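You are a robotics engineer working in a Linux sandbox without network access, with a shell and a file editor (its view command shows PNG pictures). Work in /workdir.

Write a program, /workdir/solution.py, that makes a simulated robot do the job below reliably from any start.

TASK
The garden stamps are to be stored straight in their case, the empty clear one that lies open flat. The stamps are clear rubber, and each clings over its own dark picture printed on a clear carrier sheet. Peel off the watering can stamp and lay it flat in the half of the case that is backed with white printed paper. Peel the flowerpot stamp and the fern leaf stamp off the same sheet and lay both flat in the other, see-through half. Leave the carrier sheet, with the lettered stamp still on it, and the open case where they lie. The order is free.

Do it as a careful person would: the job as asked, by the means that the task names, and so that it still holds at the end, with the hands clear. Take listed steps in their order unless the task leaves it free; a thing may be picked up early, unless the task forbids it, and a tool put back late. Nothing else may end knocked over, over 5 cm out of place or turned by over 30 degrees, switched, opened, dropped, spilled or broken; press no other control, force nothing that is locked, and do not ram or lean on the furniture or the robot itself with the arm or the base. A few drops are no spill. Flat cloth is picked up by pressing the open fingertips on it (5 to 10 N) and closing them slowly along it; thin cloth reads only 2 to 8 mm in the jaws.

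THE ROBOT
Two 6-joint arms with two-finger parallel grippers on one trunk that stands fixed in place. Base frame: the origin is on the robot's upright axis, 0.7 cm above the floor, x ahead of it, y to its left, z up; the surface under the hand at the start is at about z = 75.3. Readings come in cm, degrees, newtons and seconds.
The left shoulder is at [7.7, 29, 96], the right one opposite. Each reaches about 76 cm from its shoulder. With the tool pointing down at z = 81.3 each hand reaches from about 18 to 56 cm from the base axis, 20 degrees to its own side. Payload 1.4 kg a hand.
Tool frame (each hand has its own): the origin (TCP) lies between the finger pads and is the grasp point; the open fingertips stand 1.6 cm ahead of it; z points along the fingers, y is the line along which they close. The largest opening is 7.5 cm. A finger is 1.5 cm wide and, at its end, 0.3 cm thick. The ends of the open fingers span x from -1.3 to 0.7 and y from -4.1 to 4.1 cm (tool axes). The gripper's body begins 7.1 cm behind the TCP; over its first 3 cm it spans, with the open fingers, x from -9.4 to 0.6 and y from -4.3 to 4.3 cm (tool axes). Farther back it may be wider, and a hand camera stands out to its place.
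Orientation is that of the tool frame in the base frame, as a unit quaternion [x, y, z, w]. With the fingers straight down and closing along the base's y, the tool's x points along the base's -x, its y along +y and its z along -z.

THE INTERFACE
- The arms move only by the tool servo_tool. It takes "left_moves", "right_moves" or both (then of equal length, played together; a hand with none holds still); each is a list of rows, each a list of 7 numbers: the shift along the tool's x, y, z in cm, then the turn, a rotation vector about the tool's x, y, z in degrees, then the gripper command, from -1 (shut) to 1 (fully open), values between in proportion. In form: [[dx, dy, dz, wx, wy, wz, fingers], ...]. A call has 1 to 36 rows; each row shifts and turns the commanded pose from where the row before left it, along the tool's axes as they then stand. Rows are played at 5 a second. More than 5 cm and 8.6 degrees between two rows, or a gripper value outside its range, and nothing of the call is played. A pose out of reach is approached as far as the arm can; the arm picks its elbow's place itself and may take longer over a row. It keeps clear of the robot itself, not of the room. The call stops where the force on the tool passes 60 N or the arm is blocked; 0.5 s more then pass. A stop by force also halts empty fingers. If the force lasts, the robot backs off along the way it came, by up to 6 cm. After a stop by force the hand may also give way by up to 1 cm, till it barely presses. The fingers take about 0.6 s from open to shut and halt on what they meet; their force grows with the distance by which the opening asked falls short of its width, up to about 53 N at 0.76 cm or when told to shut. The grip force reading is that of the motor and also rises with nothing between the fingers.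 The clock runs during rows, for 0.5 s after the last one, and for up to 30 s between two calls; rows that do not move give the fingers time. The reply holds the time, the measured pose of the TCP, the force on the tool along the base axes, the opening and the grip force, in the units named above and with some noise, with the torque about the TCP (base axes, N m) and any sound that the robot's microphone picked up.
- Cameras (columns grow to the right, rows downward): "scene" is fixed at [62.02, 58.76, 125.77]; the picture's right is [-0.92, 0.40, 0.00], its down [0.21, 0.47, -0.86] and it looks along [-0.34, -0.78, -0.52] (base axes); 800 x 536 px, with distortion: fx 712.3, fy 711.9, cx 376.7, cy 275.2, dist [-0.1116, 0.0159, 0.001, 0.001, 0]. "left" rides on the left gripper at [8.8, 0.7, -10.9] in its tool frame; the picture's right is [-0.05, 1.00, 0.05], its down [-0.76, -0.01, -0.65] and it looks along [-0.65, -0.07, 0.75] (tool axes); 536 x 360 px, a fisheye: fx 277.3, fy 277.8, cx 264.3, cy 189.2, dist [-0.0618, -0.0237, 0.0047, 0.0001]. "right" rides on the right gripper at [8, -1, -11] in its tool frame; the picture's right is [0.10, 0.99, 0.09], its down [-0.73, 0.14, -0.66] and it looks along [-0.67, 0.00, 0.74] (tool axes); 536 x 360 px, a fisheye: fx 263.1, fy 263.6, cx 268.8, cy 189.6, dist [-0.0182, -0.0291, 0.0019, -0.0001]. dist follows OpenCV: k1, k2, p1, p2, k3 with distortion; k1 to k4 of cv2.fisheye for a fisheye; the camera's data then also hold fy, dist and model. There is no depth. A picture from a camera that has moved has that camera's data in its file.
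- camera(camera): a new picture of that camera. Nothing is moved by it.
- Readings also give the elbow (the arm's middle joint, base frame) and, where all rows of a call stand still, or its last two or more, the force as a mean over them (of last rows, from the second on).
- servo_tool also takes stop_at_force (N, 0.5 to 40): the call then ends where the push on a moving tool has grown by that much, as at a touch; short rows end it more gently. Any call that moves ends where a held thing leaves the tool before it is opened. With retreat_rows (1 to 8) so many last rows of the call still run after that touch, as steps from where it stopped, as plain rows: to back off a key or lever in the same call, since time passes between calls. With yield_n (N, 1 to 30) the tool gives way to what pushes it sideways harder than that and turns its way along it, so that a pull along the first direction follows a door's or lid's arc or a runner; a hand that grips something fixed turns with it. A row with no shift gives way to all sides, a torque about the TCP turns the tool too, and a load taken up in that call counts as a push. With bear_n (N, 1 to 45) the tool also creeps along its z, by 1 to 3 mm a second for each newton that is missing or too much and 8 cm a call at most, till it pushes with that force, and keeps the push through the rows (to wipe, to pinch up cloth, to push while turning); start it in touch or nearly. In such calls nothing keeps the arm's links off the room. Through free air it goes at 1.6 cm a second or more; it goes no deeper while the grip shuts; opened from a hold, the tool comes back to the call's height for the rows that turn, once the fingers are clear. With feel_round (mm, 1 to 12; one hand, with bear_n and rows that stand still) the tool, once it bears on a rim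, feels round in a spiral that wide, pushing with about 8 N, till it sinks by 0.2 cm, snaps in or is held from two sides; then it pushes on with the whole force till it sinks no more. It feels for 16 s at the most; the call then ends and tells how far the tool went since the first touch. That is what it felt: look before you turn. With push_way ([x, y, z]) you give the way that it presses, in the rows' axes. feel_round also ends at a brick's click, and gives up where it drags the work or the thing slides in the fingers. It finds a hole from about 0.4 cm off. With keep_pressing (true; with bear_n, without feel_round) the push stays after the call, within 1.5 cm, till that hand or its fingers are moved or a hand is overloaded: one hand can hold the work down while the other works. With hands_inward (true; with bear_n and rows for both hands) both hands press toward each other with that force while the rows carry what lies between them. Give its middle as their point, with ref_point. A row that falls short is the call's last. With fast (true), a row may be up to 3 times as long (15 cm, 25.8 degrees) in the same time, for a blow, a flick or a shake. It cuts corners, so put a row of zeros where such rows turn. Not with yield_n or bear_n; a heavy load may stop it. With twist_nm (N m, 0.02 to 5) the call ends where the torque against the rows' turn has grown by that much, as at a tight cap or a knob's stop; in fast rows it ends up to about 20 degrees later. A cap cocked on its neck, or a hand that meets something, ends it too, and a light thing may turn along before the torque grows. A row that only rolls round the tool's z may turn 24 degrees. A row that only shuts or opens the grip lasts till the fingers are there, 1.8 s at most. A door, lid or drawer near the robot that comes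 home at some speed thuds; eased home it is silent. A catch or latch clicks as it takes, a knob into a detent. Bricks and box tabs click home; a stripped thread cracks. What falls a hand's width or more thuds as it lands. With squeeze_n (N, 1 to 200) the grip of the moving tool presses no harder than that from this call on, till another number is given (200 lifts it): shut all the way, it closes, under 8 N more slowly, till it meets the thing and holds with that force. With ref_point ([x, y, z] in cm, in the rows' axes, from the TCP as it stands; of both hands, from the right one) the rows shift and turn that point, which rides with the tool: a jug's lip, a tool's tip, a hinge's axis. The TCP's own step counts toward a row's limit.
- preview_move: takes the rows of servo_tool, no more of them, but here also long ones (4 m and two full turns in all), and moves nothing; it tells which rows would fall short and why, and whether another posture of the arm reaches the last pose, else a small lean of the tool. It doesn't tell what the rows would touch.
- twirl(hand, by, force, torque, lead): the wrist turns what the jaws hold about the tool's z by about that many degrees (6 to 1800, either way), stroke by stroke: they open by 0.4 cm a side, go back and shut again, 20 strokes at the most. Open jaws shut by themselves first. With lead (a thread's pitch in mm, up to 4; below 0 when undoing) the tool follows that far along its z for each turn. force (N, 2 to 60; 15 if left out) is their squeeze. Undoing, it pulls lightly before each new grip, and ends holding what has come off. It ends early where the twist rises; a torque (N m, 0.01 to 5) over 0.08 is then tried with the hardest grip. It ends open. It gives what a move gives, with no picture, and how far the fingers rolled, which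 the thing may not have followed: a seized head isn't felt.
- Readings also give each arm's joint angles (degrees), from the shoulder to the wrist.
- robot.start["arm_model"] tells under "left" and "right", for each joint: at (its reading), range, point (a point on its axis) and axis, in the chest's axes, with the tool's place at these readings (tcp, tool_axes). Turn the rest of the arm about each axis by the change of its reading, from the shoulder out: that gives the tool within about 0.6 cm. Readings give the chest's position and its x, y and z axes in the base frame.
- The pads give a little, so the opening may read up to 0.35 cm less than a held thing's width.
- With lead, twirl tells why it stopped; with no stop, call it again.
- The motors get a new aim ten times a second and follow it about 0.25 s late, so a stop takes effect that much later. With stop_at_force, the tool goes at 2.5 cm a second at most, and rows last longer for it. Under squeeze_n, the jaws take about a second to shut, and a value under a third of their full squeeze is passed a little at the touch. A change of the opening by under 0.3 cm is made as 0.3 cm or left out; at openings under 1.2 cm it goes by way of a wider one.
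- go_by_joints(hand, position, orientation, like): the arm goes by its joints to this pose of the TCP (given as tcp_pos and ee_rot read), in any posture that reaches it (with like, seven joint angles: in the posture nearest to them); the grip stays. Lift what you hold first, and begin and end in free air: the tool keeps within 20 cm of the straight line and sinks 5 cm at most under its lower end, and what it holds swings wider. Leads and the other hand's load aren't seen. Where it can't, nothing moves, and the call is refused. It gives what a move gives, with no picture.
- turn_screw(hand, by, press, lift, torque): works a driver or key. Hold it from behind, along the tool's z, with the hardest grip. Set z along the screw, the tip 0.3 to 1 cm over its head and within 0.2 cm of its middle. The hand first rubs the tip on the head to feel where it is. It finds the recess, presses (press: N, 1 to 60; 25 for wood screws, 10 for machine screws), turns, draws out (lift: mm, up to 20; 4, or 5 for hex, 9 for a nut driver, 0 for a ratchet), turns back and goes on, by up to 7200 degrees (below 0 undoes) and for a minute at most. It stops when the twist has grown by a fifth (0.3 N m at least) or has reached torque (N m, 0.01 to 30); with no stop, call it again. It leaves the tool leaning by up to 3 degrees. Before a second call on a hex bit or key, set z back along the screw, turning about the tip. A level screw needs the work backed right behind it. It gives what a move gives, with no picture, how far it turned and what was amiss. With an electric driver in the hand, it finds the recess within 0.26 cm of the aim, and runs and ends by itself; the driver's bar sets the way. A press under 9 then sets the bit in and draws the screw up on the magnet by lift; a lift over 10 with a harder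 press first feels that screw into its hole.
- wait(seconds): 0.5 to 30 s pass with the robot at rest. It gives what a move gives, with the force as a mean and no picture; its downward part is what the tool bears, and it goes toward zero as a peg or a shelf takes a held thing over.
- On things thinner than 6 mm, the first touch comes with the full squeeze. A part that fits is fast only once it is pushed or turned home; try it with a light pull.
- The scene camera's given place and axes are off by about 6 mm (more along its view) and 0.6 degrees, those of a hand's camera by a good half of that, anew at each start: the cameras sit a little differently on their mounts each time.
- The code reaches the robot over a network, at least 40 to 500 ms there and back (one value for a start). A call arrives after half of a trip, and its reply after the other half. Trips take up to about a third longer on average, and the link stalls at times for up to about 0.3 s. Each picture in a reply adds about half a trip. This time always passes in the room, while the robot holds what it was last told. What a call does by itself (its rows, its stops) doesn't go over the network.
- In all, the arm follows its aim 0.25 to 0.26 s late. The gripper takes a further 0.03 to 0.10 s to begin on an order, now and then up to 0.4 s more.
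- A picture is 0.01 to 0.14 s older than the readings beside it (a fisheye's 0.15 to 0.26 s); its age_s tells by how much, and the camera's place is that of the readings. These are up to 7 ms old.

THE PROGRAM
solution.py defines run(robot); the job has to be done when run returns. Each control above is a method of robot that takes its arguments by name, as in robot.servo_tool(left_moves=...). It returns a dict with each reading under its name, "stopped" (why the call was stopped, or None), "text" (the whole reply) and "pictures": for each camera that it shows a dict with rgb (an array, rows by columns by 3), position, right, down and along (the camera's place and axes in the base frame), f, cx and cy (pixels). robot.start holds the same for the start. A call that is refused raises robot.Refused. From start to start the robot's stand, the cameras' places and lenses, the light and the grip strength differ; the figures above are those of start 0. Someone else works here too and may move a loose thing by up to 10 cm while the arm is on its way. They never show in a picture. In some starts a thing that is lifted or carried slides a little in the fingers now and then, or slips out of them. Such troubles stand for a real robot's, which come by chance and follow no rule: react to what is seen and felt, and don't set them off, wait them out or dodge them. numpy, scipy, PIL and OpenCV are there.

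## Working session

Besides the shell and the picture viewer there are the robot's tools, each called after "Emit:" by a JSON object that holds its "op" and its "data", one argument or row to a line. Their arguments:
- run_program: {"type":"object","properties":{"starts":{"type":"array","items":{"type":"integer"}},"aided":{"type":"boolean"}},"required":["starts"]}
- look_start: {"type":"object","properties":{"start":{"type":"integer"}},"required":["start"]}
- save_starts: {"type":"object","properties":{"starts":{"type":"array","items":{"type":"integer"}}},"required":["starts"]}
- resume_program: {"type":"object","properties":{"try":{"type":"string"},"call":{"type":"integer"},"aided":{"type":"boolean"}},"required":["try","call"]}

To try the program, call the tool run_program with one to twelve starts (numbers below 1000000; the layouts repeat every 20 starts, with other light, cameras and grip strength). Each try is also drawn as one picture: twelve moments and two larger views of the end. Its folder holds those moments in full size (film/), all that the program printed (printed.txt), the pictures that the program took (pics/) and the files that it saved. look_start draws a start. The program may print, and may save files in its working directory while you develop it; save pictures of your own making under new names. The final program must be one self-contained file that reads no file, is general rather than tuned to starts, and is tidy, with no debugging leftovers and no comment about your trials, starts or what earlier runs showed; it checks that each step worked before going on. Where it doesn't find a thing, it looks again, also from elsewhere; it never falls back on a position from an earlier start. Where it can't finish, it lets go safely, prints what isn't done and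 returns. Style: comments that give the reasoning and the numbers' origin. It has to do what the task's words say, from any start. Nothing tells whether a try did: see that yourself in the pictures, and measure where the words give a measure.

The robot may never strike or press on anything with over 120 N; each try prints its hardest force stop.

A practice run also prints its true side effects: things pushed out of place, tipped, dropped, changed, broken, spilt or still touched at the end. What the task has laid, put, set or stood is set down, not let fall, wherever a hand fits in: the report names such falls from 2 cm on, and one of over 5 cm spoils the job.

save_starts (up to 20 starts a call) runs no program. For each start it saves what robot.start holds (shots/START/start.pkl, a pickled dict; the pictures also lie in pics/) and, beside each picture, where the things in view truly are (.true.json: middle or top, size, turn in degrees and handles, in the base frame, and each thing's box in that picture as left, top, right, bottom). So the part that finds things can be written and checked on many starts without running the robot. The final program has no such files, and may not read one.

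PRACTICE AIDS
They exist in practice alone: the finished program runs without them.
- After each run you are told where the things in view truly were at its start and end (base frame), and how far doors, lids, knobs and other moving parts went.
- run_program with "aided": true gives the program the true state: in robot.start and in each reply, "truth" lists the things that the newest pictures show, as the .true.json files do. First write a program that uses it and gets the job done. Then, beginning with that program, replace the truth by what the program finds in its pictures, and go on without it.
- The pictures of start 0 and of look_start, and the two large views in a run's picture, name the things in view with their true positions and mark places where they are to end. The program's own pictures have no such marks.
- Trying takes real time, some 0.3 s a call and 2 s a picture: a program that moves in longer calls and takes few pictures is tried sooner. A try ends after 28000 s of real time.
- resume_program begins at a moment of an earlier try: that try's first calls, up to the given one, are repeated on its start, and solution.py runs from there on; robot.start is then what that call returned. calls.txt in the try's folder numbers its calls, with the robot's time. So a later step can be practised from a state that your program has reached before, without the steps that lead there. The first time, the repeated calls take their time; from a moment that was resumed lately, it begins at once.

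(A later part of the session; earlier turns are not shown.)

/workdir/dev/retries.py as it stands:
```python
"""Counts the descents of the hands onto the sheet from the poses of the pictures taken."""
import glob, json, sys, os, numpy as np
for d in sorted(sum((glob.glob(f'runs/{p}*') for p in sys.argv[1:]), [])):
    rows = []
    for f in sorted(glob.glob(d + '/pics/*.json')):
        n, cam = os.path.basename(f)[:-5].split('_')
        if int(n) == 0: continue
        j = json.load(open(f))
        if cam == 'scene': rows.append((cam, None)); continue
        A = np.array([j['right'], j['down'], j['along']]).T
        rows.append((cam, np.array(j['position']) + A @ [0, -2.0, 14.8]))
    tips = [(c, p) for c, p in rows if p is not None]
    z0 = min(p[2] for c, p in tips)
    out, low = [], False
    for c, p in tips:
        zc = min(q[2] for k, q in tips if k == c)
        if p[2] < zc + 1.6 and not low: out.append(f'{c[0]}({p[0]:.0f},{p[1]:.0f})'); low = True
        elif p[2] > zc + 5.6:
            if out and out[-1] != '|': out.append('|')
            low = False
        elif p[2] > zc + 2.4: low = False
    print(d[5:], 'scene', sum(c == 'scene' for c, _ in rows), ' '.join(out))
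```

Emit:
{"op": "run_program", "data": {
  "starts": [130,131,133,136,137,140,142,144,146,148]
}}

```text
start 130: the program ran to its end; ended at 369 s after 262 calls; force stops 0; side effects: none; picture: runs/040_start130/film.png
truly, at the start (base frame, cm): watering can stamp middle [56.2, 11.3, 77.3], turned 5.0 degrees; garden stamp case cover tray top [38.3, 11.7, 77.2], turned -85.0 degrees; flowerpot stamp middle [55.2, 0.4, 77.3], turned 5.0 degrees; garden stamp case base tray top [39.6, -3.2, 77.2], turned -85.0 degrees; fern stamp middle [59.3, 2.2, 77.3], turned 5.0 degrees; garden stamp case middle [39.6, -3.3, 77.3], turned -85.0 degrees; garden stamp case spine middle [39.0, 4.3, 77.0], turned to 90.0 degrees (shut 0.0, open 90.0); garden stamp case lid middle [38.3, 12.3, 77.2], turned to 90.0 degrees (shut 0.0, open 90.0); garden stamp case sleeve middle [38.3, 11.8, 76.9], turned to -0.0 degrees (shut 0.0, open 5.0); watering can stamp sheet middle [56.9, 6.4, 77.1], turned 5.0 degrees; thank-you stamp middle [56.8, 7.0, 77.3], turned 5.0 degrees; cardstock sheet middle [59.7, 31.7, 76.9], its own corners [[50.5, 37.7, 76.9], [50.9, 25.0, 76.9], [69.0, 25.6, 76.9], [68.5, 38.3, 76.9]], 100% lying open; tea stamp case spine middle [76.8, -18.0, 78.2], turned to -0.0 degrees (shut 0.0, open 90.0); tea stamp case sleeve middle [77.4, -24.7, 78.9], turned to -0.0 degrees (shut 0.0, open 5.0); tea stamp case lid middle [77.4, -25.2, 78.7], turned to -0.0 degrees (shut 0.0, open 90.0); tea stamp case middle [77.4, -24.8, 77.9], turned -85.0 degrees
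truly, at the end (base frame, cm): watering can stamp middle [40.2, 12.1, 77.3], turned 7.0 degrees; garden stamp case cover tray top [38.3, 11.7, 77.2], turned -85.0 degrees; flowerpot stamp middle [44.3, -3.4, 77.3], turned 6.0 degrees; garden stamp case base tray top [39.5, -3.2, 77.2], turned -85.0 degrees; fern stamp middle [38.6, -2.5, 77.3], turned 5.0 degrees; garden stamp case lid middle [38.2, 12.3, 77.2], turned to 90.0 degrees (shut 0.0, open 90.0); garden stamp case sleeve middle [38.3, 11.8, 76.9], turned to -0.0 degrees (shut 0.0, open 5.0); garden stamp case spine middle [38.9, 4.3, 77.0], turned to 90.0 degrees (shut 0.0, open 90.0); garden stamp case middle [39.5, -3.3, 77.3], turned -85.0 degrees; cardstock sheet middle [59.7, 31.7, 76.9], its own corners [[50.5, 37.7, 76.9], [50.9, 25.0, 76.9], [69.0, 25.6, 76.9], [68.5, 38.3, 76.9]], 100% lying open; thank-you stamp middle [56.8, 6.7, 77.3], turned 5.0 degrees; watering can stamp sheet middle [56.9, 6.1, 77.1], turned 5.0 degrees; cardstock sheet middle [58.9, 47.2, 76.9], its own corners [[49.1, 52.4, 76.9], [50.7, 39.8, 76.9], [68.6, 42.0, 76.9], [67.1, 54.6, 76.9]], 100% lying open
truly, parts that move: garden stamp case spine turns from 0 (shut) to 90 (open) degrees: 90 at the start, 90 to 90 on the way, 90 at the end; garden stamp case lid turns from 0 (shut) to 90 (open) degrees: 90 at the start, 90 to 90 on the way, 90 at the end; garden stamp case sleeve turns from 0 (shut) to 5 (open) degrees: -0 at the start, -0 to -0 on the way, -0 at the end; tea stamp case spine turns from 0 (shut) to 90 (open) degrees: -0 at the start, -0 to -0 on the way, -0 at the end; tea stamp case sleeve turns from 0 (shut) to 5 (open) degrees: -0 at the start, -0 to -0 on the way, -0 at the end; tea stamp case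 lid turns from 0 (shut) to 90 (open) degrees: -0 at the start, -0 to -0 on the way, -0 at the end; butterfly stamp case spine turns from 0 (shut) to 90 (open) degrees: 0 at the start, 0 to 0 on the way, 0 at the end

start 131: the program ran to its end; ended at 323 s after 246 calls; force stops 0; side effects: none; picture: runs/040_start131/film.png
truly, at the start (base frame, cm): watering can stamp middle [48.3, 5.2, 77.3], turned 6.0 degrees; garden stamp case cover tray top [30.5, 5.2, 77.3], turned -84.0 degrees; flowerpot stamp middle [47.5, -5.8, 77.4], turned 6.0 degrees; garden stamp case base tray top [32.0, -9.6, 77.3], turned -84.0 degrees; fern stamp middle [51.6, -3.9, 77.4], turned 6.0 degrees; garden stamp case middle [32.1, -9.8, 77.3], turned -84.0 degrees; garden stamp case spine middle [31.3, -2.2, 77.1], turned to 90.0 degrees (shut 0.0, open 90.0); garden stamp case sleeve middle [30.5, 5.3, 77.0], turned to -0.0 degrees (shut 0.0, open 5.0); garden stamp case lid middle [30.4, 5.8, 77.2], turned to 90.0 degrees (shut 0.0, open 90.0); cardstock sheet middle [50.3, 41.1, 77.0], its own corners [[40.4, 46.1, 77.0], [42.2, 33.5, 77.0], [60.1, 36.1, 77.0], [58.4, 48.6, 77.0]], 100% lying open; watering can stamp sheet middle [49.1, 0.2, 77.2], turned 6.0 degrees; thank-you stamp middle [49.0, 0.8, 77.3], turned 6.0 degrees; cardstock sheet middle [51.4, 25.6, 77.0], its own corners [[42.1, 31.5, 77.0], [42.7, 18.8, 77.0], [60.8, 19.8, 77.0], [60.1, 32.4, 77.0]], 100% lying open
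truly, at the end (base frame, cm): watering can stamp middle [33.4, 6.0, 77.4], turned 3.0 degrees; garden stamp case cover tray top [30.5, 5.2, 77.3], turned -84.0 degrees; flowerpot stamp middle [36.9, -9.4, 77.4], turned 5.0 degrees; garden stamp case base tray top [32.0, -9.6, 77.3], turned -84.0 degrees; fern stamp middle [31.0, -9.6, 77.4], turned 5.0 degrees; garden stamp case middle [32.1, -9.8, 77.3], turned -84.0 degrees; cardstock sheet middle [51.4, 25.6, 77.0], its own corners [[42.1, 31.5, 77.0], [42.7, 18.8, 77.0], [60.8, 19.8, 77.0], [60.1, 32.4, 77.0]], 100% lying open; garden stamp case lid middle [30.4, 5.8, 77.2], turned to 90.0 degrees (shut 0.0, open 90.0); garden stamp case sleeve middle [30.5, 5.3, 77.0], turned to -0.0 degrees (shut 0.0, open 5.0); cardstock sheet middle [50.3, 41.1, 77.0], its own corners [[40.4, 46.1, 77.0], [42.2, 33.5, 77.0], [60.1, 36.1, 77.0], [58.4, 48.6, 77.0]], 100% lying open; garden stamp case spine middle [31.3, -2.2, 77.1], turned to 90.0 degrees (shut 0.0, open 90.0); watering can stamp sheet middle [49.1, -0.3, 77.2], turned 7.0 degrees; thank-you stamp middle [49.0, 0.3, 77.4], turned 7.0 degrees; grid paper pad middle [64.0, -45.5, 77.4], turned -84.0 degrees; tea stamp case spine middle [69.5, -23.8, 78.3], turned to -0.0 degrees (shut 0.0, open 90.0); tea stamp case sleeve middle [70.3, -30.4, 79.0], turned to -0.0 degrees (shut 0.0, open 5.0)
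truly, parts that move: garden stamp case spine turns from 0 (shut) to 90 (open) degrees: 90 at the start, 90 to 90 on the way, 90 at the end; garden stamp case sleeve turns from 0 (shut) to 5 (open) degrees: -0 at the start, -0 to -0 on the way, -0 at the end; garden stamp case lid turns from 0 (shut) to 90 (open) degrees: 90 at the start, 90 to 90 on the way, 90 at the end; butterfly stamp case spine turns from 0 (shut) to 90 (open) degrees: 0 at the start, 0 to 0 on the way, 0 at the end; snowflake stamp case spine turns from 0 (shut) to 90 (open) degrees: 0 at the start, 0 to 0 on the way, 0 at the end; leaf stamp case spine turns from 0 (shut) to 90 (open) degrees: 0 at the start, 0 to 0 on the way, 0 at the end; tea stamp case spine turns from 0 (shut) to 90 (open) degrees: -0 at the start, -0 to -0 on the way, -0 at the end; tea stamp case sleeve turns from 0 (shut) to 5 (open) degrees: -0 at the start, -0 to -0 on the way, -0 at the end

start 133: the program ran to its end; ended at 357 s after 271 calls; force stops 0; side effects: none; picture: runs/040_start133/film.png
truly, at the start (base frame, cm): watering can stamp middle [52.0, 2.2, 76.6], turned 0.0 degrees; garden stamp case cover tray top [34.3, 3.9, 76.5], turned -90.0 degrees; flowerpot stamp middle [50.2, -8.7, 76.6], turned 0.0 degrees; garden stamp case base tray top [34.4, -11.0, 76.5], turned -90.0 degrees; fern stamp middle [54.4, -7.2, 76.6], turned 0.0 degrees; garden stamp case middle [34.4, -11.1, 76.6], turned -90.0 degrees; garden stamp case lid middle [34.3, 4.5, 76.5], turned to 90.0 degrees (shut 0.0, open 90.0); garden stamp case spine middle [34.4, -3.5, 76.3], turned to 90.0 degrees (shut 0.0, open 90.0); garden stamp case sleeve middle [34.3, 4.1, 76.3], turned to -0.0 degrees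 (shut 0.0, open 5.0); watering can stamp sheet middle [52.3, -2.9, 76.4], turned 0.0 degrees; thank-you stamp middle [52.3, -2.3, 76.6], turned 0.0 degrees; cardstock sheet middle [57.2, 22.2, 76.2], its own corners [[48.4, 28.9, 76.2], [47.8, 16.3, 76.2], [65.9, 15.4, 76.2], [66.5, 28.1, 76.2]], 100% lying open
truly, at the end (base frame, cm): watering can stamp middle [36.6, 4.0, 76.7], turned 0.0 degrees; garden stamp case cover tray top [34.3, 3.9, 76.5], turned -90.0 degrees; flowerpot stamp middle [38.6, -11.3, 76.7], turned -1.0 degrees; garden stamp case base tray top [34.4, -11.0, 76.5], turned -90.0 degrees; fern stamp middle [33.5, -11.5, 76.7], turned 0.0 degrees; garden stamp case middle [34.4, -11.1, 76.6], turned -90.0 degrees; garden stamp case lid middle [34.3, 4.5, 76.5], turned to 90.0 degrees (shut 0.0, open 90.0); garden stamp case sleeve middle [34.3, 4.1, 76.3], turned to -0.0 degrees (shut 0.0, open 5.0); garden stamp case spine middle [34.4, -3.5, 76.3], turned to 90.0 degrees (shut 0.0, open 90.0); cardstock sheet middle [57.2, 22.2, 76.2], its own corners [[48.4, 28.9, 76.2], [47.8, 16.3, 76.2], [65.9, 15.4, 76.2], [66.5, 28.1, 76.2]], 100% lying open; cardstock sheet middle [57.6, 37.7, 76.2], its own corners [[48.3, 43.7, 76.2], [48.8, 31.0, 76.2], [66.9, 31.7, 76.2], [66.4, 44.4, 76.2]], 100% lying open; watering can stamp sheet middle [52.4, -3.2, 76.5], turned 1.0 degrees; thank-you stamp middle [52.4, -2.6, 76.6], turned 1.0 degrees; grid paper pad middle [62.6, -49.8, 76.6], turned -90.0 degrees; tea stamp case spine middle [70.3, -28.8, 77.6], turned to -0.0 degrees (shut 0.0, open 90.0); tea stamp case sleeve middle [70.4, -35.4, 78.3], turned to -0.0 degrees (shut 0.0, open 5.0)
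truly, parts that move: garden stamp case lid turns from 0 (shut) to 90 (open) degrees: 90 at the start, 90 to 90 on the way, 90 at the end; garden stamp case spine turns from 0 (shut) to 90 (open) degrees: 90 at the start, 90 to 90 on the way, 90 at the end; garden stamp case sleeve turns from 0 (shut) to 5 (open) degrees: -0 at the start, -0 to -0 on the way, -0 at the end; tea stamp case spine turns from 0 (shut) to 90 (open) degrees: -0 at the start, -0 to -0 on the way, -0 at the end; tea stamp case sleeve turns from 0 (shut) to 5 (open) degrees: -0 at the start, -0 to -0 on the way, -0 at the end

start 136: the program ran to its end; ended at 407 s after 273 calls; force stops 0; side effects: none; picture: runs/040_start136/film.png
truly, at the start (base frame, cm): watering can stamp middle [57.5, 9.8, 77.1], turned 0.0 degrees; garden stamp case cover tray top [39.7, 11.8, 77.0], turned -90.0 degrees; flowerpot stamp middle [55.5, -1.0, 77.1], turned 0.0 degrees; garden stamp case base tray top [39.7, -3.1, 77.0], turned -90.0 degrees; fern stamp middle [59.7, 0.4, 77.1], turned 0.0 degrees; garden stamp case middle [39.7, -3.3, 77.1], turned -90.0 degrees; garden stamp case spine middle [39.7, 4.4, 76.8], turned to 90.0 degrees (shut 0.0, open 90.0); garden stamp case lid middle [39.7, 12.4, 77.0], turned to 90.0 degrees (shut 0.0, open 90.0); garden stamp case sleeve middle [39.7, 11.9, 76.8], turned to -0.0 degrees (shut 0.0, open 5.0); watering can stamp sheet middle [57.7, 4.8, 76.9], turned 0.0 degrees; thank-you stamp middle [57.7, 5.4, 77.1], turned 0.0 degrees; cardstock sheet middle [62.8, 29.8, 76.8], its own corners [[54.1, 36.6, 76.8], [53.4, 24.0, 76.8], [71.5, 23.0, 76.8], [72.2, 35.6, 76.8]], 100% lying open
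truly, at the end (base frame, cm): watering can stamp middle [42.0, 11.9, 77.2], turned -1.0 degrees; garden stamp case cover tray top [39.6, 11.9, 77.0], turned -90.0 degrees; flowerpot stamp middle [44.4, -2.8, 77.2], turned -1.0 degrees; garden stamp case base tray top [39.6, -3.0, 77.0], turned -90.0 degrees; fern stamp middle [38.8, -2.4, 77.2], turned -1.0 degrees; garden stamp case lid middle [39.6, 12.5, 77.0], turned to 90.0 degrees (shut 0.0, open 90.0); garden stamp case sleeve middle [39.6, 12.0, 76.8], turned to -0.0 degrees (shut 0.0, open 5.0); garden stamp case spine middle [39.6, 4.5, 76.8], turned to 90.0 degrees (shut 0.0, open 90.0); garden stamp case middle [39.6, -3.2, 77.1], turned -90.0 degrees; cardstock sheet middle [62.8, 29.8, 76.8], its own corners [[54.1, 36.6, 76.8], [53.4, 24.0, 76.8], [71.5, 23.0, 76.8], [72.2, 35.6, 76.8]], 100% lying open; thank-you stamp middle [57.8, 5.0, 77.1], turned 0.0 degrees; watering can stamp sheet middle [57.8, 4.4, 77.0], turned 0.0 degrees; cardstock sheet middle [63.4, 45.3, 76.8], its own corners [[54.1, 51.4, 76.8], [54.5, 38.7, 76.8], [72.6, 39.2, 76.8], [72.2, 51.9, 76.8]], 100% lying open; grid paper pad middle [67.5, -42.2, 77.1], turned -90.0 degrees
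truly, parts that move: garden stamp case spine turns from 0 (shut) to 90 (open) degrees: 90 at the start, 90 to 90 on the way, 90 at the end; garden stamp case lid turns from 0 (shut) to 90 (open) degrees: 90 at the start, 90 to 90 on the way, 90 at the end; garden stamp case sleeve turns from 0 (shut) to 5 (open) degrees: -0 at the start, -0 to -0 on the way, -0 at the end; tea stamp case spine turns from 0 (shut) to 90 (open) degrees: -0 at the start, -0 to -0 on the way, -0 at the end; tea stamp case sleeve turns from 0 (shut) to 5 (open) degrees: -0 at the start, -0 to -0 on the way, -0 at the end

start 137: the program ran to its end; ended at 498 s after 292 calls; force stops 0; side effects: none; picture: runs/040_start137/film.png
truly, at the start (base frame, cm): watering can stamp middle [62.7, 5.3, 75.7], turned -4.0 degrees; garden stamp case cover tray top [45.1, 8.5, 75.6], turned -94.0 degrees; flowerpot stamp middle [59.9, -5.3, 75.7], turned -4.0 degrees; garden stamp case base tray top [44.0, -6.3, 75.6], turned -94.0 degrees; fern stamp middle [64.3, -4.2, 75.7], turned -4.0 degrees; garden stamp case middle [44.0, -6.5, 75.7], turned -94.0 degrees; garden stamp case lid middle [45.2, 9.2, 75.6], turned to 90.0 degrees (shut 0.0, open 90.0); garden stamp case sleeve middle [45.1, 8.7, 75.4], turned to -0.0 degrees (shut 0.0, open 5.0); garden stamp case spine middle [44.6, 1.2, 75.4], turned to 90.0 degrees (shut 0.0, open 90.0); watering can stamp sheet middle [62.5, 0.3, 75.5], turned -4.0 degrees; thank-you stamp middle [62.6, 0.9, 75.7], turned -4.0 degrees; cardstock sheet middle [69.4, 24.8, 75.3], its own corners [[61.3, 32.3, 75.3], [59.6, 19.7, 75.3], [77.6, 17.4, 75.3], [79.2, 30.0, 75.3]], 100% lying open
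truly, at the end (base frame, cm): watering can stamp middle [48.2, 8.7, 75.8], turned -5.0 degrees; garden stamp case cover tray top [45.3, 8.5, 75.6], turned -95.0 degrees; flowerpot stamp middle [48.8, -6.8, 75.8], turned -4.0 degrees; garden stamp case base tray top [44.1, -6.3, 75.6], turned -95.0 degrees; fern stamp middle [43.0, -6.8, 75.8], turned -5.0 degrees; garden stamp case lid middle [45.3, 9.2, 75.6], turned to 90.0 degrees (shut 0.0, open 90.0); garden stamp case sleeve middle [45.3, 8.7, 75.4], turned to -0.0 degrees (shut 0.0, open 5.0); garden stamp case middle [44.1, -6.5, 75.7], turned -95.0 degrees; garden stamp case spine middle [44.7, 1.2, 75.4], turned to 90.0 degrees (shut 0.0, open 90.0); cardstock sheet middle [69.4, 24.8, 75.3], its own corners [[61.3, 32.3, 75.3], [59.6, 19.7, 75.3], [77.6, 17.4, 75.3], [79.2, 30.0, 75.3]], 100% lying open
truly, parts that move: garden stamp case lid turns from 0 (shut) to 90 (open) degrees: 90 at the start, 90 to 90 on the way, 90 at the end; garden stamp case sleeve turns from 0 (shut) to 5 (open) degrees: -0 at the start, -0 to -0 on the way, -0 at the end; garden stamp case spine turns from 0 (shut) to 90 (open) degrees: 90 at the start, 90 to 90 on the way, 90 at the end; tea stamp case spine turns from 0 (shut) to 90 (open) degrees: -0 at the start, -0 to -0 on the way, -0 at the end; tea stamp case sleeve turns from 0 (shut) to 5 (open) degrees: -0 at the start, -0 to -0 on the way, -0 at the end; tea stamp case lid turns from 0 (shut) to 90 (open) degrees: -0 at the start, -0 to -0 on the way, -0 at the end

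start 140: the program ran to its end; ended at 1704 s after 1207 calls; force stops 0; side effects: none; picture: runs/040_start140/film.png
truly, at the start (base frame, cm): watering can stamp middle [56.4, 7.4, 75.7], turned 3.0 degrees; garden stamp case cover tray top [38.6, 8.5, 75.6], turned -87.0 degrees; flowerpot stamp middle [55.0, -3.5, 75.7], turned 3.0 degrees; garden stamp case base tray top [39.3, -6.4, 75.6], turned -87.0 degrees; fern stamp middle [59.1, -1.8, 75.7], turned 3.0 degrees; garden stamp case middle [39.3, -6.5, 75.7], turned -87.0 degrees; garden stamp case lid middle [38.6, 9.2, 75.6], turned to 90.0 degrees (shut 0.0, open 90.0); garden stamp case sleeve middle [38.6, 8.7, 75.4], turned to -0.0 degrees (shut 0.0, open 5.0); garden stamp case spine middle [38.9, 1.1, 75.4], turned to 90.0 degrees (shut 0.0, open 90.0); watering can stamp sheet middle [56.9, 2.4, 75.5], turned 3.0 degrees; thank-you stamp middle [56.9, 3.0, 75.7], turned 3.0 degrees; cardstock sheet middle [60.8, 27.6, 75.4], its own corners [[51.8, 34.1, 75.4], [51.7, 21.4, 75.4], [69.8, 21.2, 75.4], [69.9, 33.9, 75.4]], 100% lying open
truly, at the end (base frame, cm): watering can stamp middle [41.7, 8.9, 75.8], turned 2.0 degrees; garden stamp case cover tray top [38.9, 8.7, 75.6], turned -87.0 degrees; flowerpot stamp middle [43.9, -6.4, 75.8], turned 5.0 degrees; garden stamp case base tray top [39.6, -6.1, 75.6], turned -87.0 degrees; fern stamp middle [39.9, -6.8, 75.8], turned 24.0 degrees; garden stamp case lid middle [38.8, 9.4, 75.6], turned to 90.0 degrees (shut 0.0, open 90.0); garden stamp case sleeve middle [38.9, 8.9, 75.4], turned to -0.0 degrees (shut 0.0, open 5.0); garden stamp case middle [39.6, -6.3, 75.7], turned -87.0 degrees; garden stamp case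 spine middle [39.2, 1.3, 75.4], turned to 90.0 degrees (shut 0.0, open 90.0); cardstock sheet middle [60.8, 27.6, 75.4], its own corners [[51.8, 34.1, 75.4], [51.7, 21.4, 75.4], [69.8, 21.2, 75.4], [69.9, 33.9, 75.4]], 100% lying open; cardstock sheet middle [60.6, 43.2, 75.4], its own corners [[51.1, 48.8, 75.4], [52.1, 36.1, 75.4], [70.1, 37.5, 75.4], [69.1, 50.2, 75.4]], 100% lying open; thank-you stamp middle [56.4, 1.8, 75.7], turned 3.0 degrees; watering can stamp sheet middle [56.4, 1.2, 75.6], turned 3.0 degrees
truly, parts that move: garden stamp case lid turns from 0 (shut) to 90 (open) degrees: 90 at the start, 90 to 90 on the way, 90 at the end; garden stamp case sleeve turns from 0 (shut) to 5 (open) degrees: -0 at the start, -0 to -0 on the way, -0 at the end; garden stamp case spine turns from 0 (shut) to 90 (open) degrees: 90 at the start, 90 to 90 on the way, 90 at the end; tea stamp case spine turns from 0 (shut) to 90 (open) degrees: -0 at the start, -0 to -0 on the way, -0 at the end

start 142: the program ran to its end; ended at 387 s after 268 calls; force stops 0; side effects: none; picture: runs/040_start142/film.png
truly, at the start (base frame, cm): watering can stamp middle [62.1, 8.3, 76.1], turned 5.0 degrees; garden stamp case cover tray top [44.3, 8.8, 76.1], turned -85.0 degrees; flowerpot stamp middle [61.0, -2.6, 76.1], turned 5.0 degrees; garden stamp case base tray top [45.5, -6.1, 76.1], turned -85.0 degrees; fern stamp middle [65.2, -0.9, 76.1], turned 5.0 degrees; garden stamp case lid middle [44.2, 9.4, 76.0], turned to 90.0 degrees (shut 0.0, open 90.0); garden stamp case sleeve middle [44.3, 8.9, 75.8], turned to -0.0 degrees (shut 0.0, open 5.0); garden stamp case spine middle [44.9, 1.4, 75.9], turned to 90.0 degrees (shut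 0.0, open 90.0); garden stamp case middle [45.5, -6.2, 76.1], turned -85.0 degrees; thank-you stamp middle [62.7, 3.9, 76.1], turned 5.0 degrees; watering can stamp sheet middle [62.8, 3.3, 76.0], turned 5.0 degrees; cardstock sheet middle [65.8, 28.7, 75.8], its own corners [[56.6, 34.8, 75.8], [56.9, 22.1, 75.8], [75.0, 22.5, 75.8], [74.6, 35.2, 75.8]], 100% lying open; cardstock sheet middle [65.0, 44.1, 75.8], its own corners [[55.3, 49.4, 75.8], [56.8, 36.8, 75.8], [74.8, 38.9, 75.8], [73.3, 51.5, 75.8]], 100% lying open
truly, at the end (base frame, cm): watering can stamp middle [46.7, 9.0, 76.2], turned -1.0 degrees; garden stamp case cover tray top [44.2, 8.7, 76.1], turned -86.0 degrees; flowerpot stamp middle [50.1, -6.1, 76.2], turned 7.0 degrees; garden stamp case base tray top [45.2, -6.2, 76.1], turned -86.0 degrees; fern stamp middle [44.6, -6.3, 76.2], turned 4.0 degrees; garden stamp case lid middle [44.1, 9.3, 76.0], turned to 90.0 degrees (shut 0.0, open 90.0); garden stamp case sleeve middle [44.2, 8.8, 75.8], turned to -0.0 degrees (shut 0.0, open 5.0); garden stamp case middle [45.3, -6.3, 76.1], turned -86.0 degrees; garden stamp case spine middle [44.7, 1.3, 75.9], turned to 90.0 degrees (shut 0.0, open 90.0); cardstock sheet middle [65.8, 28.7, 75.8], its own corners [[56.6, 34.8, 75.8], [56.9, 22.1, 75.8], [75.0, 22.5, 75.8], [74.6, 35.2, 75.8]], 100% lying open; cardstock sheet middle [65.0, 44.1, 75.8], its own corners [[55.3, 49.4, 75.8], [56.8, 36.8, 75.8], [74.8, 38.9, 75.8], [73.3, 51.5, 75.8]], 100% lying open
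truly, parts that move: garden stamp case lid turns from 0 (shut) to 90 (open) degrees: 90 at the start, 90 to 90 on the way, 90 at the end; garden stamp case sleeve turns from 0 (shut) to 5 (open) degrees: -0 at the start, -0 to -0 on the way, -0 at the end; garden stamp case spine turns from 0 (shut) to 90 (open) degrees: 90 at the start, 90 to 90 on the way, 90 at the end; butterfly stamp case spine turns from 0 (shut) to 90 (open) degrees: 0 at the start, 0 to 0 on the way, 0 at the end; tea stamp case spine turns from 0 (shut) to 90 (open) degrees: -0 at the start, -0 to -0 on the way, -0 at the end; tea stamp case sleeve turns from 0 (shut) to 5 (open) degrees: -0 at the start, -0 to -0 on the way, -0 at the end; tea stamp case lid turns from 0 (shut) to 90 (open) degrees: -0 at the start, -0 to -0 on the way, -0 at the end

start 144: the program ran to its end; ended at 1795 s after 1287 calls; force stops 0; side effects: none; picture: runs/040_start144/film.png
truly, at the start (base frame, cm): watering can stamp middle [60.1, 10.0, 77.3], turned 6.0 degrees; garden stamp case cover tray top [42.2, 10.0, 77.2], turned -84.0 degrees; flowerpot stamp middle [59.3, -1.0, 77.3], turned 6.0 degrees; garden stamp case base tray top [43.8, -4.8, 77.2], turned -84.0 degrees; fern stamp middle [63.4, 0.9, 77.3], turned 6.0 degrees; garden stamp case lid middle [42.2, 10.6, 77.2], turned to 90.0 degrees (shut 0.0, open 90.0); garden stamp case middle [43.8, -4.9, 77.3], turned -84.0 degrees; garden stamp case sleeve middle [42.2, 10.2, 77.0], turned to -0.0 degrees (shut 0.0, open 5.0); garden stamp case spine middle [43.0, 2.7, 77.1], turned to 90.0 degrees (shut 0.0, open 90.0); thank-you stamp middle [60.8, 5.6, 77.3], turned 6.0 degrees; watering can stamp sheet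 middle [60.9, 5.0, 77.2], turned 6.0 degrees; cardstock sheet middle [63.2, 30.4, 77.0], its own corners [[53.9, 36.3, 77.0], [54.5, 23.6, 77.0], [72.6, 24.6, 77.0], [71.9, 37.2, 77.0]], 100% lying open
truly, at the end (base frame, cm): watering can stamp middle [45.9, 11.5, 77.4], turned 1.0 degrees; garden stamp case cover tray top [43.6, 11.2, 77.3], turned -87.0 degrees; flowerpot stamp middle [49.0, -3.7, 77.4], turned 3.0 degrees; garden stamp case base tray top [44.3, -3.7, 77.2], turned -87.0 degrees; fern stamp middle [67.4, -0.3, 77.3], turned 17.0 degrees; garden stamp case lid middle [43.6, 11.8, 77.2], turned to 90.0 degrees (shut 0.0, open 90.0); garden stamp case sleeve middle [43.6, 11.3, 77.0], turned to -0.0 degrees (shut 0.0, open 5.0); garden stamp case middle [44.3, -3.9, 77.3], turned -87.0 degrees; garden stamp case spine middle [43.9, 3.8, 77.1], turned to 90.0 degrees (shut 0.0, open 90.0); cardstock sheet middle [63.2, 30.4, 77.0], its own corners [[53.9, 36.3, 77.0], [54.5, 23.6, 77.0], [72.6, 24.6, 77.0], [71.9, 37.2, 77.0]], 100% lying open; cardstock sheet middle [62.1, 45.9, 77.0], its own corners [[52.2, 50.9, 77.0], [54.0, 38.3, 77.0], [71.9, 40.9, 77.0], [70.2, 53.4, 77.0]], 100% lying open; thank-you stamp middle [64.1, 6.0, 77.4], turned 7.0 degrees; watering can stamp sheet middle [64.1, 5.4, 77.2], turned 7.0 degrees
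truly, parts that move: garden stamp case lid turns from 0 (shut) to 90 (open) degrees: 90 at the start, 90 to 90 on the way, 90 at the end; garden stamp case sleeve turns from 0 (shut) to 5 (open) degrees: -0 at the start, -0 to -0 on the way, -0 at the end; garden stamp case spine turns from 0 (shut) to 90 (open) degrees: 90 at the start, 90 to 90 on the way, 90 at the end; butterfly stamp case spine turns from 0 (shut) to 90 (open) degrees: 0 at the start, 0 to 0 on the way, 0 at the end; tea stamp case spine turns from 0 (shut) to 90 (open) degrees: -0 at the start, -0 to -0 on the way, -0 at the end; tea stamp case sleeve turns from 0 (shut) to 5 (open) degrees: -0 at the start, -0 to -0 on the way, -0 at the end; tea stamp case lid turns from 0 (shut) to 90 (open) degrees: -0 at the start, -0 to -0 on the way, -0 at the end
Not done: the fern leaf stamp, because it lies out of reach.

start 146: the program ran to its end; ended at 431 s after 293 calls; force stops 0; side effects: none; picture: runs/040_start146/film.png
truly, at the start (base frame, cm): watering can stamp middle [58.0, -1.4, 76.9], turned 1.0 degrees; garden stamp case cover tray top [40.2, 0.0, 76.8], turned -89.0 degrees; flowerpot stamp middle [56.3, -12.3, 76.9], turned 1.0 degrees; garden stamp case base tray top [40.6, -14.9, 76.8], turned -89.0 degrees; fern stamp middle [60.5, -10.8, 76.9], turned 1.0 degrees; garden stamp case middle [40.6, -15.0, 76.9], turned -89.0 degrees; garden stamp case spine middle [40.4, -7.4, 76.7], turned to 90.0 degrees (shut 0.0, open 90.0); garden stamp case lid middle [40.2, 0.6, 76.8], turned to 90.0 degrees (shut 0.0, open 90.0); garden stamp case sleeve middle [40.2, 0.1, 76.6], turned to -0.0 degrees (shut 0.0, open 5.0); watering can stamp sheet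 middle [58.4, -6.4, 76.8], turned 1.0 degrees; thank-you stamp middle [58.4, -5.8, 76.9], turned 1.0 degrees; cardstock sheet middle [62.7, 18.7, 76.6], its own corners [[53.9, 25.3, 76.6], [53.5, 12.6, 76.6], [71.6, 12.1, 76.6], [71.9, 24.8, 76.6]], 100% lying open
truly, at the end (base frame, cm): watering can stamp middle [43.4, -0.2, 77.0], turned 4.0 degrees; garden stamp case cover tray top [39.9, -0.2, 76.8], turned -88.0 degrees; flowerpot stamp middle [44.9, -15.3, 77.0], turned -2.0 degrees; garden stamp case base tray top [40.3, -15.1, 76.8], turned -88.0 degrees; fern stamp middle [39.2, -15.6, 77.0], turned 1.0 degrees; garden stamp case middle [40.3, -15.3, 76.9], turned -88.0 degrees; garden stamp case spine middle [40.1, -7.6, 76.7], turned to 90.0 degrees (shut 0.0, open 90.0); garden stamp case lid middle [39.9, 0.4, 76.8], turned to 90.0 degrees (shut 0.0, open 90.0); garden stamp case sleeve middle [39.9, -0.1, 76.6], turned to -0.0 degrees (shut 0.0, open 5.0); cardstock sheet middle [62.8, 34.2, 76.6], its own corners [[53.4, 40.0, 76.6], [54.2, 27.3, 76.6], [72.3, 28.4, 76.6], [71.5, 41.1, 76.6]], 100% lying open; cardstock sheet middle [62.7, 18.7, 76.6], its own corners [[53.9, 25.3, 76.6], [53.5, 12.6, 76.6], [71.6, 12.1, 76.6], [71.9, 24.8, 76.6]], 100% lying open; watering can stamp sheet middle [58.4, -6.6, 76.8], turned 2.0 degrees; thank-you stamp middle [58.4, -6.0, 76.9], turned 2.0 degrees
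truly, parts that move: garden stamp case spine turns from 0 (shut) to 90 (open) degrees: 90 at the start, 90 to 90 on the way, 90 at the end; garden stamp case lid turns from 0 (shut) to 90 (open) degrees: 90 at the start, 90 to 90 on the way, 90 at the end; garden stamp case sleeve turns from 0 (shut) to 5 (open) degrees: -0 at the start, -0 to -0 on the way, -0 at the end; tea stamp case spine turns from 0 (shut) to 90 (open) degrees: -0 at the start, -0 to -0 on the way, -0 at the end; tea stamp case sleeve turns from 0 (shut) to 5 (open) degrees: -0 at the start, -0 to -0 on the way, -0 at the end

start 148: the program ran to its end; ended at 409 s after 273 calls; force stops 0; side effects: none; picture: runs/040_start148/film.png
truly, at the start (base frame, cm): watering can stamp middle [44.1, 6.1, 75.8], turned 1.0 degrees; garden stamp case cover tray top [26.4, 7.7, 75.8], turned -89.0 degrees; flowerpot stamp middle [42.3, -4.8, 75.8], turned 1.0 degrees; garden stamp case base tray top [26.6, -7.2, 75.8], turned -89.0 degrees; fern stamp middle [46.6, -3.3, 75.8], turned 1.0 degrees; garden stamp case lid middle [26.4, 8.4, 75.7], turned to 90.0 degrees (shut 0.0, open 90.0); garden stamp case sleeve middle [26.4, 7.9, 75.5], turned to -0.0 degrees (shut 0.0, open 5.0); thank-you stamp middle [44.5, 1.7, 75.8], turned 1.0 degrees; cardstock sheet middle [49.1, 26.1, 75.5], its own corners [[40.4, 32.8, 75.5], [39.9, 20.2, 75.5], [57.9, 19.4, 75.5], [58.4, 32.1, 75.5]], 100% lying open; watering can stamp sheet middle [44.5, 1.1, 75.7], turned 1.0 degrees; garden stamp case middle [26.6, -7.3, 75.8], turned -89.0 degrees; garden stamp case spine middle [26.5, 0.3, 75.6], turned to 90.0 degrees (shut 0.0, open 90.0); cardstock sheet middle [49.5, 41.6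, 75.5], its own corners [[40.1, 47.6, 75.5], [40.7, 34.9, 75.5], [58.8, 35.7, 75.5], [58.2, 48.4, 75.5]], 100% lying open; desk mat middle [61.8, 1.3, 75.6], turned -89.0 degrees; butterfly stamp case spine middle [70.9, 30.5, 85.8], turned to 0.0 degrees (shut 0.0, open 90.0); snowflake stamp case spine middle [71.0, 33.3, 85.8], turned to 0.0 degrees (shut 0.0, open 90.0)
truly, at the end (base frame, cm): watering can stamp middle [28.7, 8.2, 75.9], turned 0.0 degrees; garden stamp case cover tray top [26.3, 7.9, 75.8], turned -89.0 degrees; flowerpot stamp middle [31.3, -6.5, 75.9], turned 0.0 degrees; garden stamp case base tray top [26.5, -7.0, 75.8], turned -89.0 degrees; fern stamp middle [25.7, -6.8, 75.9], turned 1.0 degrees; cardstock sheet middle [49.1, 26.1, 75.5], its own corners [[40.4, 32.8, 75.5], [39.9, 20.2, 75.5], [57.9, 19.4, 75.5], [58.4, 32.1, 75.5]], 100% lying open; garden stamp case lid middle [26.2, 8.5, 75.7], turned to 90.0 degrees (shut 0.0, open 90.0); garden stamp case sleeve middle [26.3, 8.0, 75.5], turned to -0.0 degrees (shut 0.0, open 5.0); garden stamp case middle [26.5, -7.2, 75.8], turned -89.0 degrees; cardstock sheet middle [49.5, 41.6, 75.5], its own corners [[40.1, 47.6, 75.5], [40.7, 34.9, 75.5], [58.8, 35.7, 75.5], [58.2, 48.4, 75.5]], 100% lying open; garden stamp case spine middle [26.4, 0.5, 75.6], turned to 90.0 degrees (shut 0.0, open 90.0); thank-you stamp middle [44.6, 1.3, 75.9], turned 1.0 degrees; grid paper pad middle [55.0, -45.8, 75.9], turned -89.0 degrees; watering can stamp sheet middle [44.6, 0.7, 75.7], turned 1.0 degrees; tea stamp case sleeve middle [62.7, -31.4, 77.5], turned to -0.0 degrees (shut 0.0, open 5.0); tea stamp case lid middle [62.7, -31.9, 77.3], turned to -0.0 degrees (shut 0.0, open 90.0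)
truly, parts that move: garden stamp case lid turns from 0 (shut) to 90 (open) degrees: 90 at the start, 90 to 90 on the way, 90 at the end; garden stamp case sleeve turns from 0 (shut) to 5 (open) degrees: -0 at the start, -0 to -0 on the way, -0 at the end; garden stamp case spine turns from 0 (shut) to 90 (open) degrees: 90 at the start, 90 to 90 on the way, 90 at the end; butterfly stamp case spine turns from 0 (shut) to 90 (open) degrees: 0 at the start, 0 to 0 on the way, 0 at the end; snowflake stamp case spine turns from 0 (shut) to 90 (open) degrees: 0 at the start, 0 to 0 on the way, 0 at the end; tea stamp case spine turns from 0 (shut) to 90 (open) degrees: -0 at the start, -0 to -0 on the way, -0 at the end; tea stamp case sleeve turns from 0 (shut) to 5 (open) degrees: -0 at the start, -0 to -0 on the way, -0 at the end; tea stamp case lid turns from 0 (shut) to 90 (open) degrees: -0 at the start, -0 to -0 on the way, -0 at the end
```

```bash
cd /workdir && cp -r src dev/src_v8; python3 dev/retries.py 040; cat dev/mk.sh dev/br.sh; cat dev/hook.py
```

```text
040_start130 scene 1 l(54,13) | r(54,0) | l(59,3) |
040_start131 scene 1 l(47,5) | r(46,-5) | r(51,-4) |
040_start133 scene 1 l(50,3) | r(49,-8) | r(54,-7) r(54,-6) |
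040_start136 scene 1 l(57,10) | l(55,-2) | l(60,0) l(60,-0) |
040_start137 scene 1 l(62,6) l(62,6) | r(59,-6) | r(64,-5) |
040_start140 scene 1 l(56,7) | r(59,-4) | r(60,-4) | r(60,-4) r(55,-4) | r(55,-4) | r(60,-2) r(60,-1) r(60,-2) r(61,-3) r(60,-3) r(60,-2) r(60,-3) r(60,-2) r(61,-2) r(60,-3) r(60,-3) r(60,-2) r(60,-3) r(60,-2) r(60,-3) | r(59,-4) r(59,-3) r(60,-4) r(60,-4)
040_start142 scene 1 l(61,8) | r(60,-2) | r(65,-1) |
040_start144 scene 1 l(59,10) l(59,10) l(59,10) r(66,-2) r(66,-2) r(66,-2) l(59,10) r(67,-1) r(67,-1) r(67,-1) r(67,-1) | r(60,-1) r(60,-1) r(64,1) r(64,0) r(64,0) r(64,-1) r(64,-1) r(64,-1) r(64,-2) r(64,-2) r(63,-2) r(64,-2) r(64,-2) r(64,-2) r(64,-2) r(64,-2) | r(66,-2) r(66,-2)
040_start146 scene 1 r(57,-2) | r(56,-13) | r(61,-11) r(61,-12) |
040_start148 scene 1 l(42,6) | l(41,-5) | l(45,-4) l(46,-4) |
cd /workdir; cat src/*.py dev/hook.py $@ > solution.py; python3 -m py_compile solution.py && python3 -m pyflakes solution.py 2>/dev/null | head
cd /workdir; r=$(ls runs | tail -1 | cut -c1-3); for d in runs/${1:-$r}_*; do echo -n "${d#runs/}"; cat $d/brief.txt; cat $d/printed.txt | tail -3; done

# ---- dev logging
import pickle, traceback
np.set_printoptions(precision=2, suppress=True, linewidth=220)
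_f, _g, LOG, TRUTH, NCALL = open('say.txt', 'w'), open('brief.txt', 'w'), [], {}, [0]
NM = {'sheet': 'watering can stamp sheet', 'pot': 'flowerpot stamp', 'fern': 'fern stamp', 'can': 'watering can stamp', 'case': 'garden stamp case'}
def say(*a): print(*a, file=_f, flush=True)
def brief(*a): print(NCALL[0], *a, file=_g, flush=True); say('##', *a)
def fmt(v, p=1): return ','.join(f'{x:.{p}f}' for x in v)
def angles_of(R):
    a = Rotation.from_matrix(R @ np.diag([-1., 1, -1])).as_euler('ZXY', degrees=True); return np.array([a[0], -a[2], a[1]])
FIRST = {}
def state(name):
    if NM[name] not in TRUTH: return ''
    t, sh = TRUTH[NM[name]], TRUTH[NM['sheet']]; s0 = FIRST[NM['sheet']]; z0 = s0['centre'][2]
    c = turn([0, 0, -sh['yaw']]) @ (np.array(t['centre']) - sh['centre'])
    return f"{name}({fmt(c[:2])}) y{t['yaw']-sh['yaw']:.0f} t{t['tilt']} z{t['foot_top_z'][0]-z0:.1f}-{t['foot_top_z'][1]-z0:.1f} sh{fmt(np.array(sh['centre'])-s0['centre'])}/{fmt((np.array(TRUTH[NM['case']]['centre'])-FIRST[NM['case']]['centre'])[:2])}"
class Spy:
    subject = 'fern'
    def __init__(self, robot):
        self.robot, self.start, self.Refused = robot, robot.start, robot.Refused; Spy.job = None; self.take(robot.start); FIRST.update(TRUTH); NCALL[0] = 0
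    def take(self, r):
        NCALL[0] += 1
        for t in r.get('truth') or []: TRUTH[t['name']] = t
        return r
    def camera(self, **k): return self.take(self.robot.camera(**k))
    def servo_tool(self, **k): return self.take(self.robot.servo_tool(**k))
    def wait(self, **k): return self.take(self.robot.wait(**k))
_send, _look = Hand.send, Hand.look
def send(self, *a, **k):
    r = _send(self, *a, **k); s = self.side
    who = [f.name for f in traceback.extract_stack()[:-1] if f.name not in ('go', 'nudge', 'set_fingers', 'g', 'bring', 'float_to')][-1]
    extra = [l[:110] for l in r['text'].split('\n') if not l.startswith(('t:', 'left_', 'right_', 'chest', 'stops so far')) and 'allow a turn' not in l]
    self.line = f"{fmt(self.nib[:3,3],2)} a{fmt(angles_of(self.nib[:3,:3]))} e{fmt(self.read[:3,3]-self.aim[:3,3])} F{fmt(r[s+'_force'],0)} w{self.width},{r[s+'_grip_force']:.0f} {state(Spy.subject)}"
    say(NCALL[0], s[0], who, self.line, *extra)
    if any('held thing' not in e for e in extra): brief('!!', *extra)
    elif extra and who not in ('work_loose', 'lift', 'pinch'): word(f'LEFT@{NCALL[0]}:{who}')
    return r
def look(self):
    v = _look(self); who = [f.name for f in traceback.extract_stack()[:-1]][-3:]
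    LOG.append(dict(n=NCALL[0], side=self.side, who=who, subject=Spy.subject, nib=self.nib, mount=self.mount, width=self.width, truth=dict(TRUTH), sheet=np.copy(Spy.job.sheet), case=np.copy(Spy.job.case)))
    return v
Hand.send, Hand.look = send, look
def dump(): pickle.dump(LOG, open('log.pkl', 'wb'))

SHORT = {'fern leaf': 'fern', 'flowerpot': 'pot', 'watering can': 'can'}
CALLS = []
def word(*a): print(*a, end=' ', file=_g, flush=True); say('##', *a)
def wrap(owner, name, after, before=None):
    G = globals(); f = getattr(owner, name) if owner else G[name]
    def g(*a, **k):
        if before: before(*a)
        n = NCALL[0]; r = f(*a, **k); after(r, NCALL[0] - n, *a); return r
    if owner: setattr(owner, name, g)
    else: G[name] = g
def _begin(job, stamp): Spy.job = job; Spy.subject = SHORT[stamp.name]; word(f'\n{NCALL[0]} {Spy.subject}:')
def _found(r, n, stamp, view, cam, centre, sheet, others):
    p = inv(sheet) @ r[1]; on = r[1][0, 3] > 9; q = p if on else r[1]
    word(f"{'S' if on else 'C'}@{NCALL[0]} {r[0]:.2f}({fmt(q[:2,3])},{yaw_of(q):.0f})" if r[0] > .48 else '.'); say('   truth', state(Spy.subject))
    CALLS.append(dict(kind='C', name=stamp.name, views=[(view.n, cam)], args=(centre, [(f, s.__name__) for f, s in others]), result=r, truth=dict(TRUTH)))
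def _fit(r, n, view, *a):
    say('FIT', round(r[0], 2))
    if view.fisheye: LOG[-1].update(cam=r[1], match=r[0])
    if r[0] < .7 and not {'target', 'sight_case'} & {f.name for f in traceback.extract_stack()}: word(f'fit{r[0]:.2f}')
def _case(r, n, view, cam, reach, yaws):
    say('CASE', round(r[0], 2), r[1][:2, 3])
    if r[0] < .58 and reach < 30: word(f'case{r[0]:.2f}')
wrap(Hand, 'look', lambda r, n, h: setattr(r, 'n', NCALL[0]))
wrap(Job, 'store', lambda r, n, *a: word('DONE', state(Spy.subject).split()[-1] if TRUTH else ''), _begin)
wrap(None, 'fit_fingers', lambda r, n, *a: word(f'cal{r[0]:.2f}'))
wrap(None, 'fit_sheet', _fit); wrap(None, 'search_case', _case)
wrap(None, 'search_stamp', _found)
wrap(Job, 'seek', lambda r, n, j, h, st, *a: in_its_tray(st, r) or word('TRUE', *state(Spy.subject).split()[:3]))
wrap(Job, 'stand_on', lambda r, n, j, h, *a: word(f'| {h.side[0]}{angles_of(h.nib[:3,:3])[1]:.0f} n{n} x{h.miss[0]:.2f}'))
wrap(Job, 'pinch', lambda r, n, j, h, *a: n and word(f'w{h.width}@{NCALL[0]}'))
wrap(Job, 'work_loose', lambda r, n, j, h, *a: h.resisted and word('HELD'))
wrap(Job, 'came_away', lambda r, n, j, h, *a: r or word('STAYED'))
_strokes = peeling_strokes
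def peeling_strokes(*a):
    k = 0
    try:
        for k, aim in enumerate(_strokes(*a)): yield aim
    finally: word(f's{k}')
wrap(Hand, 'touch_down', lambda r, n, h, *a: setattr(h, 'miss', r))
wrap(None, 'print_is_bare', lambda r, n, *a: word('bare' if r else 'COVERED', *state(Spy.subject).split()[3:4]))
_run = run
def run(robot):
    robot = Spy(robot)
    try: _run(robot)
    finally: dump(); pickle.dump(CALLS, open('found.pkl', 'wb'))
    if TRUTH:
        robot.camera(camera='scene'); word('\nEND', *[' '.join(state(n).split()[2:4]) for n in SHORT.values()], 'case', fmt(np.array(TRUTH[NM['case']]['centre']) - FIRST[NM['case']]['centre']))
    word('\n')
wrap(Hand, 'float_to', lambda r, n, h, *a: n > 1 and word(f'LAG{n}@{NCALL[0]}'))
```

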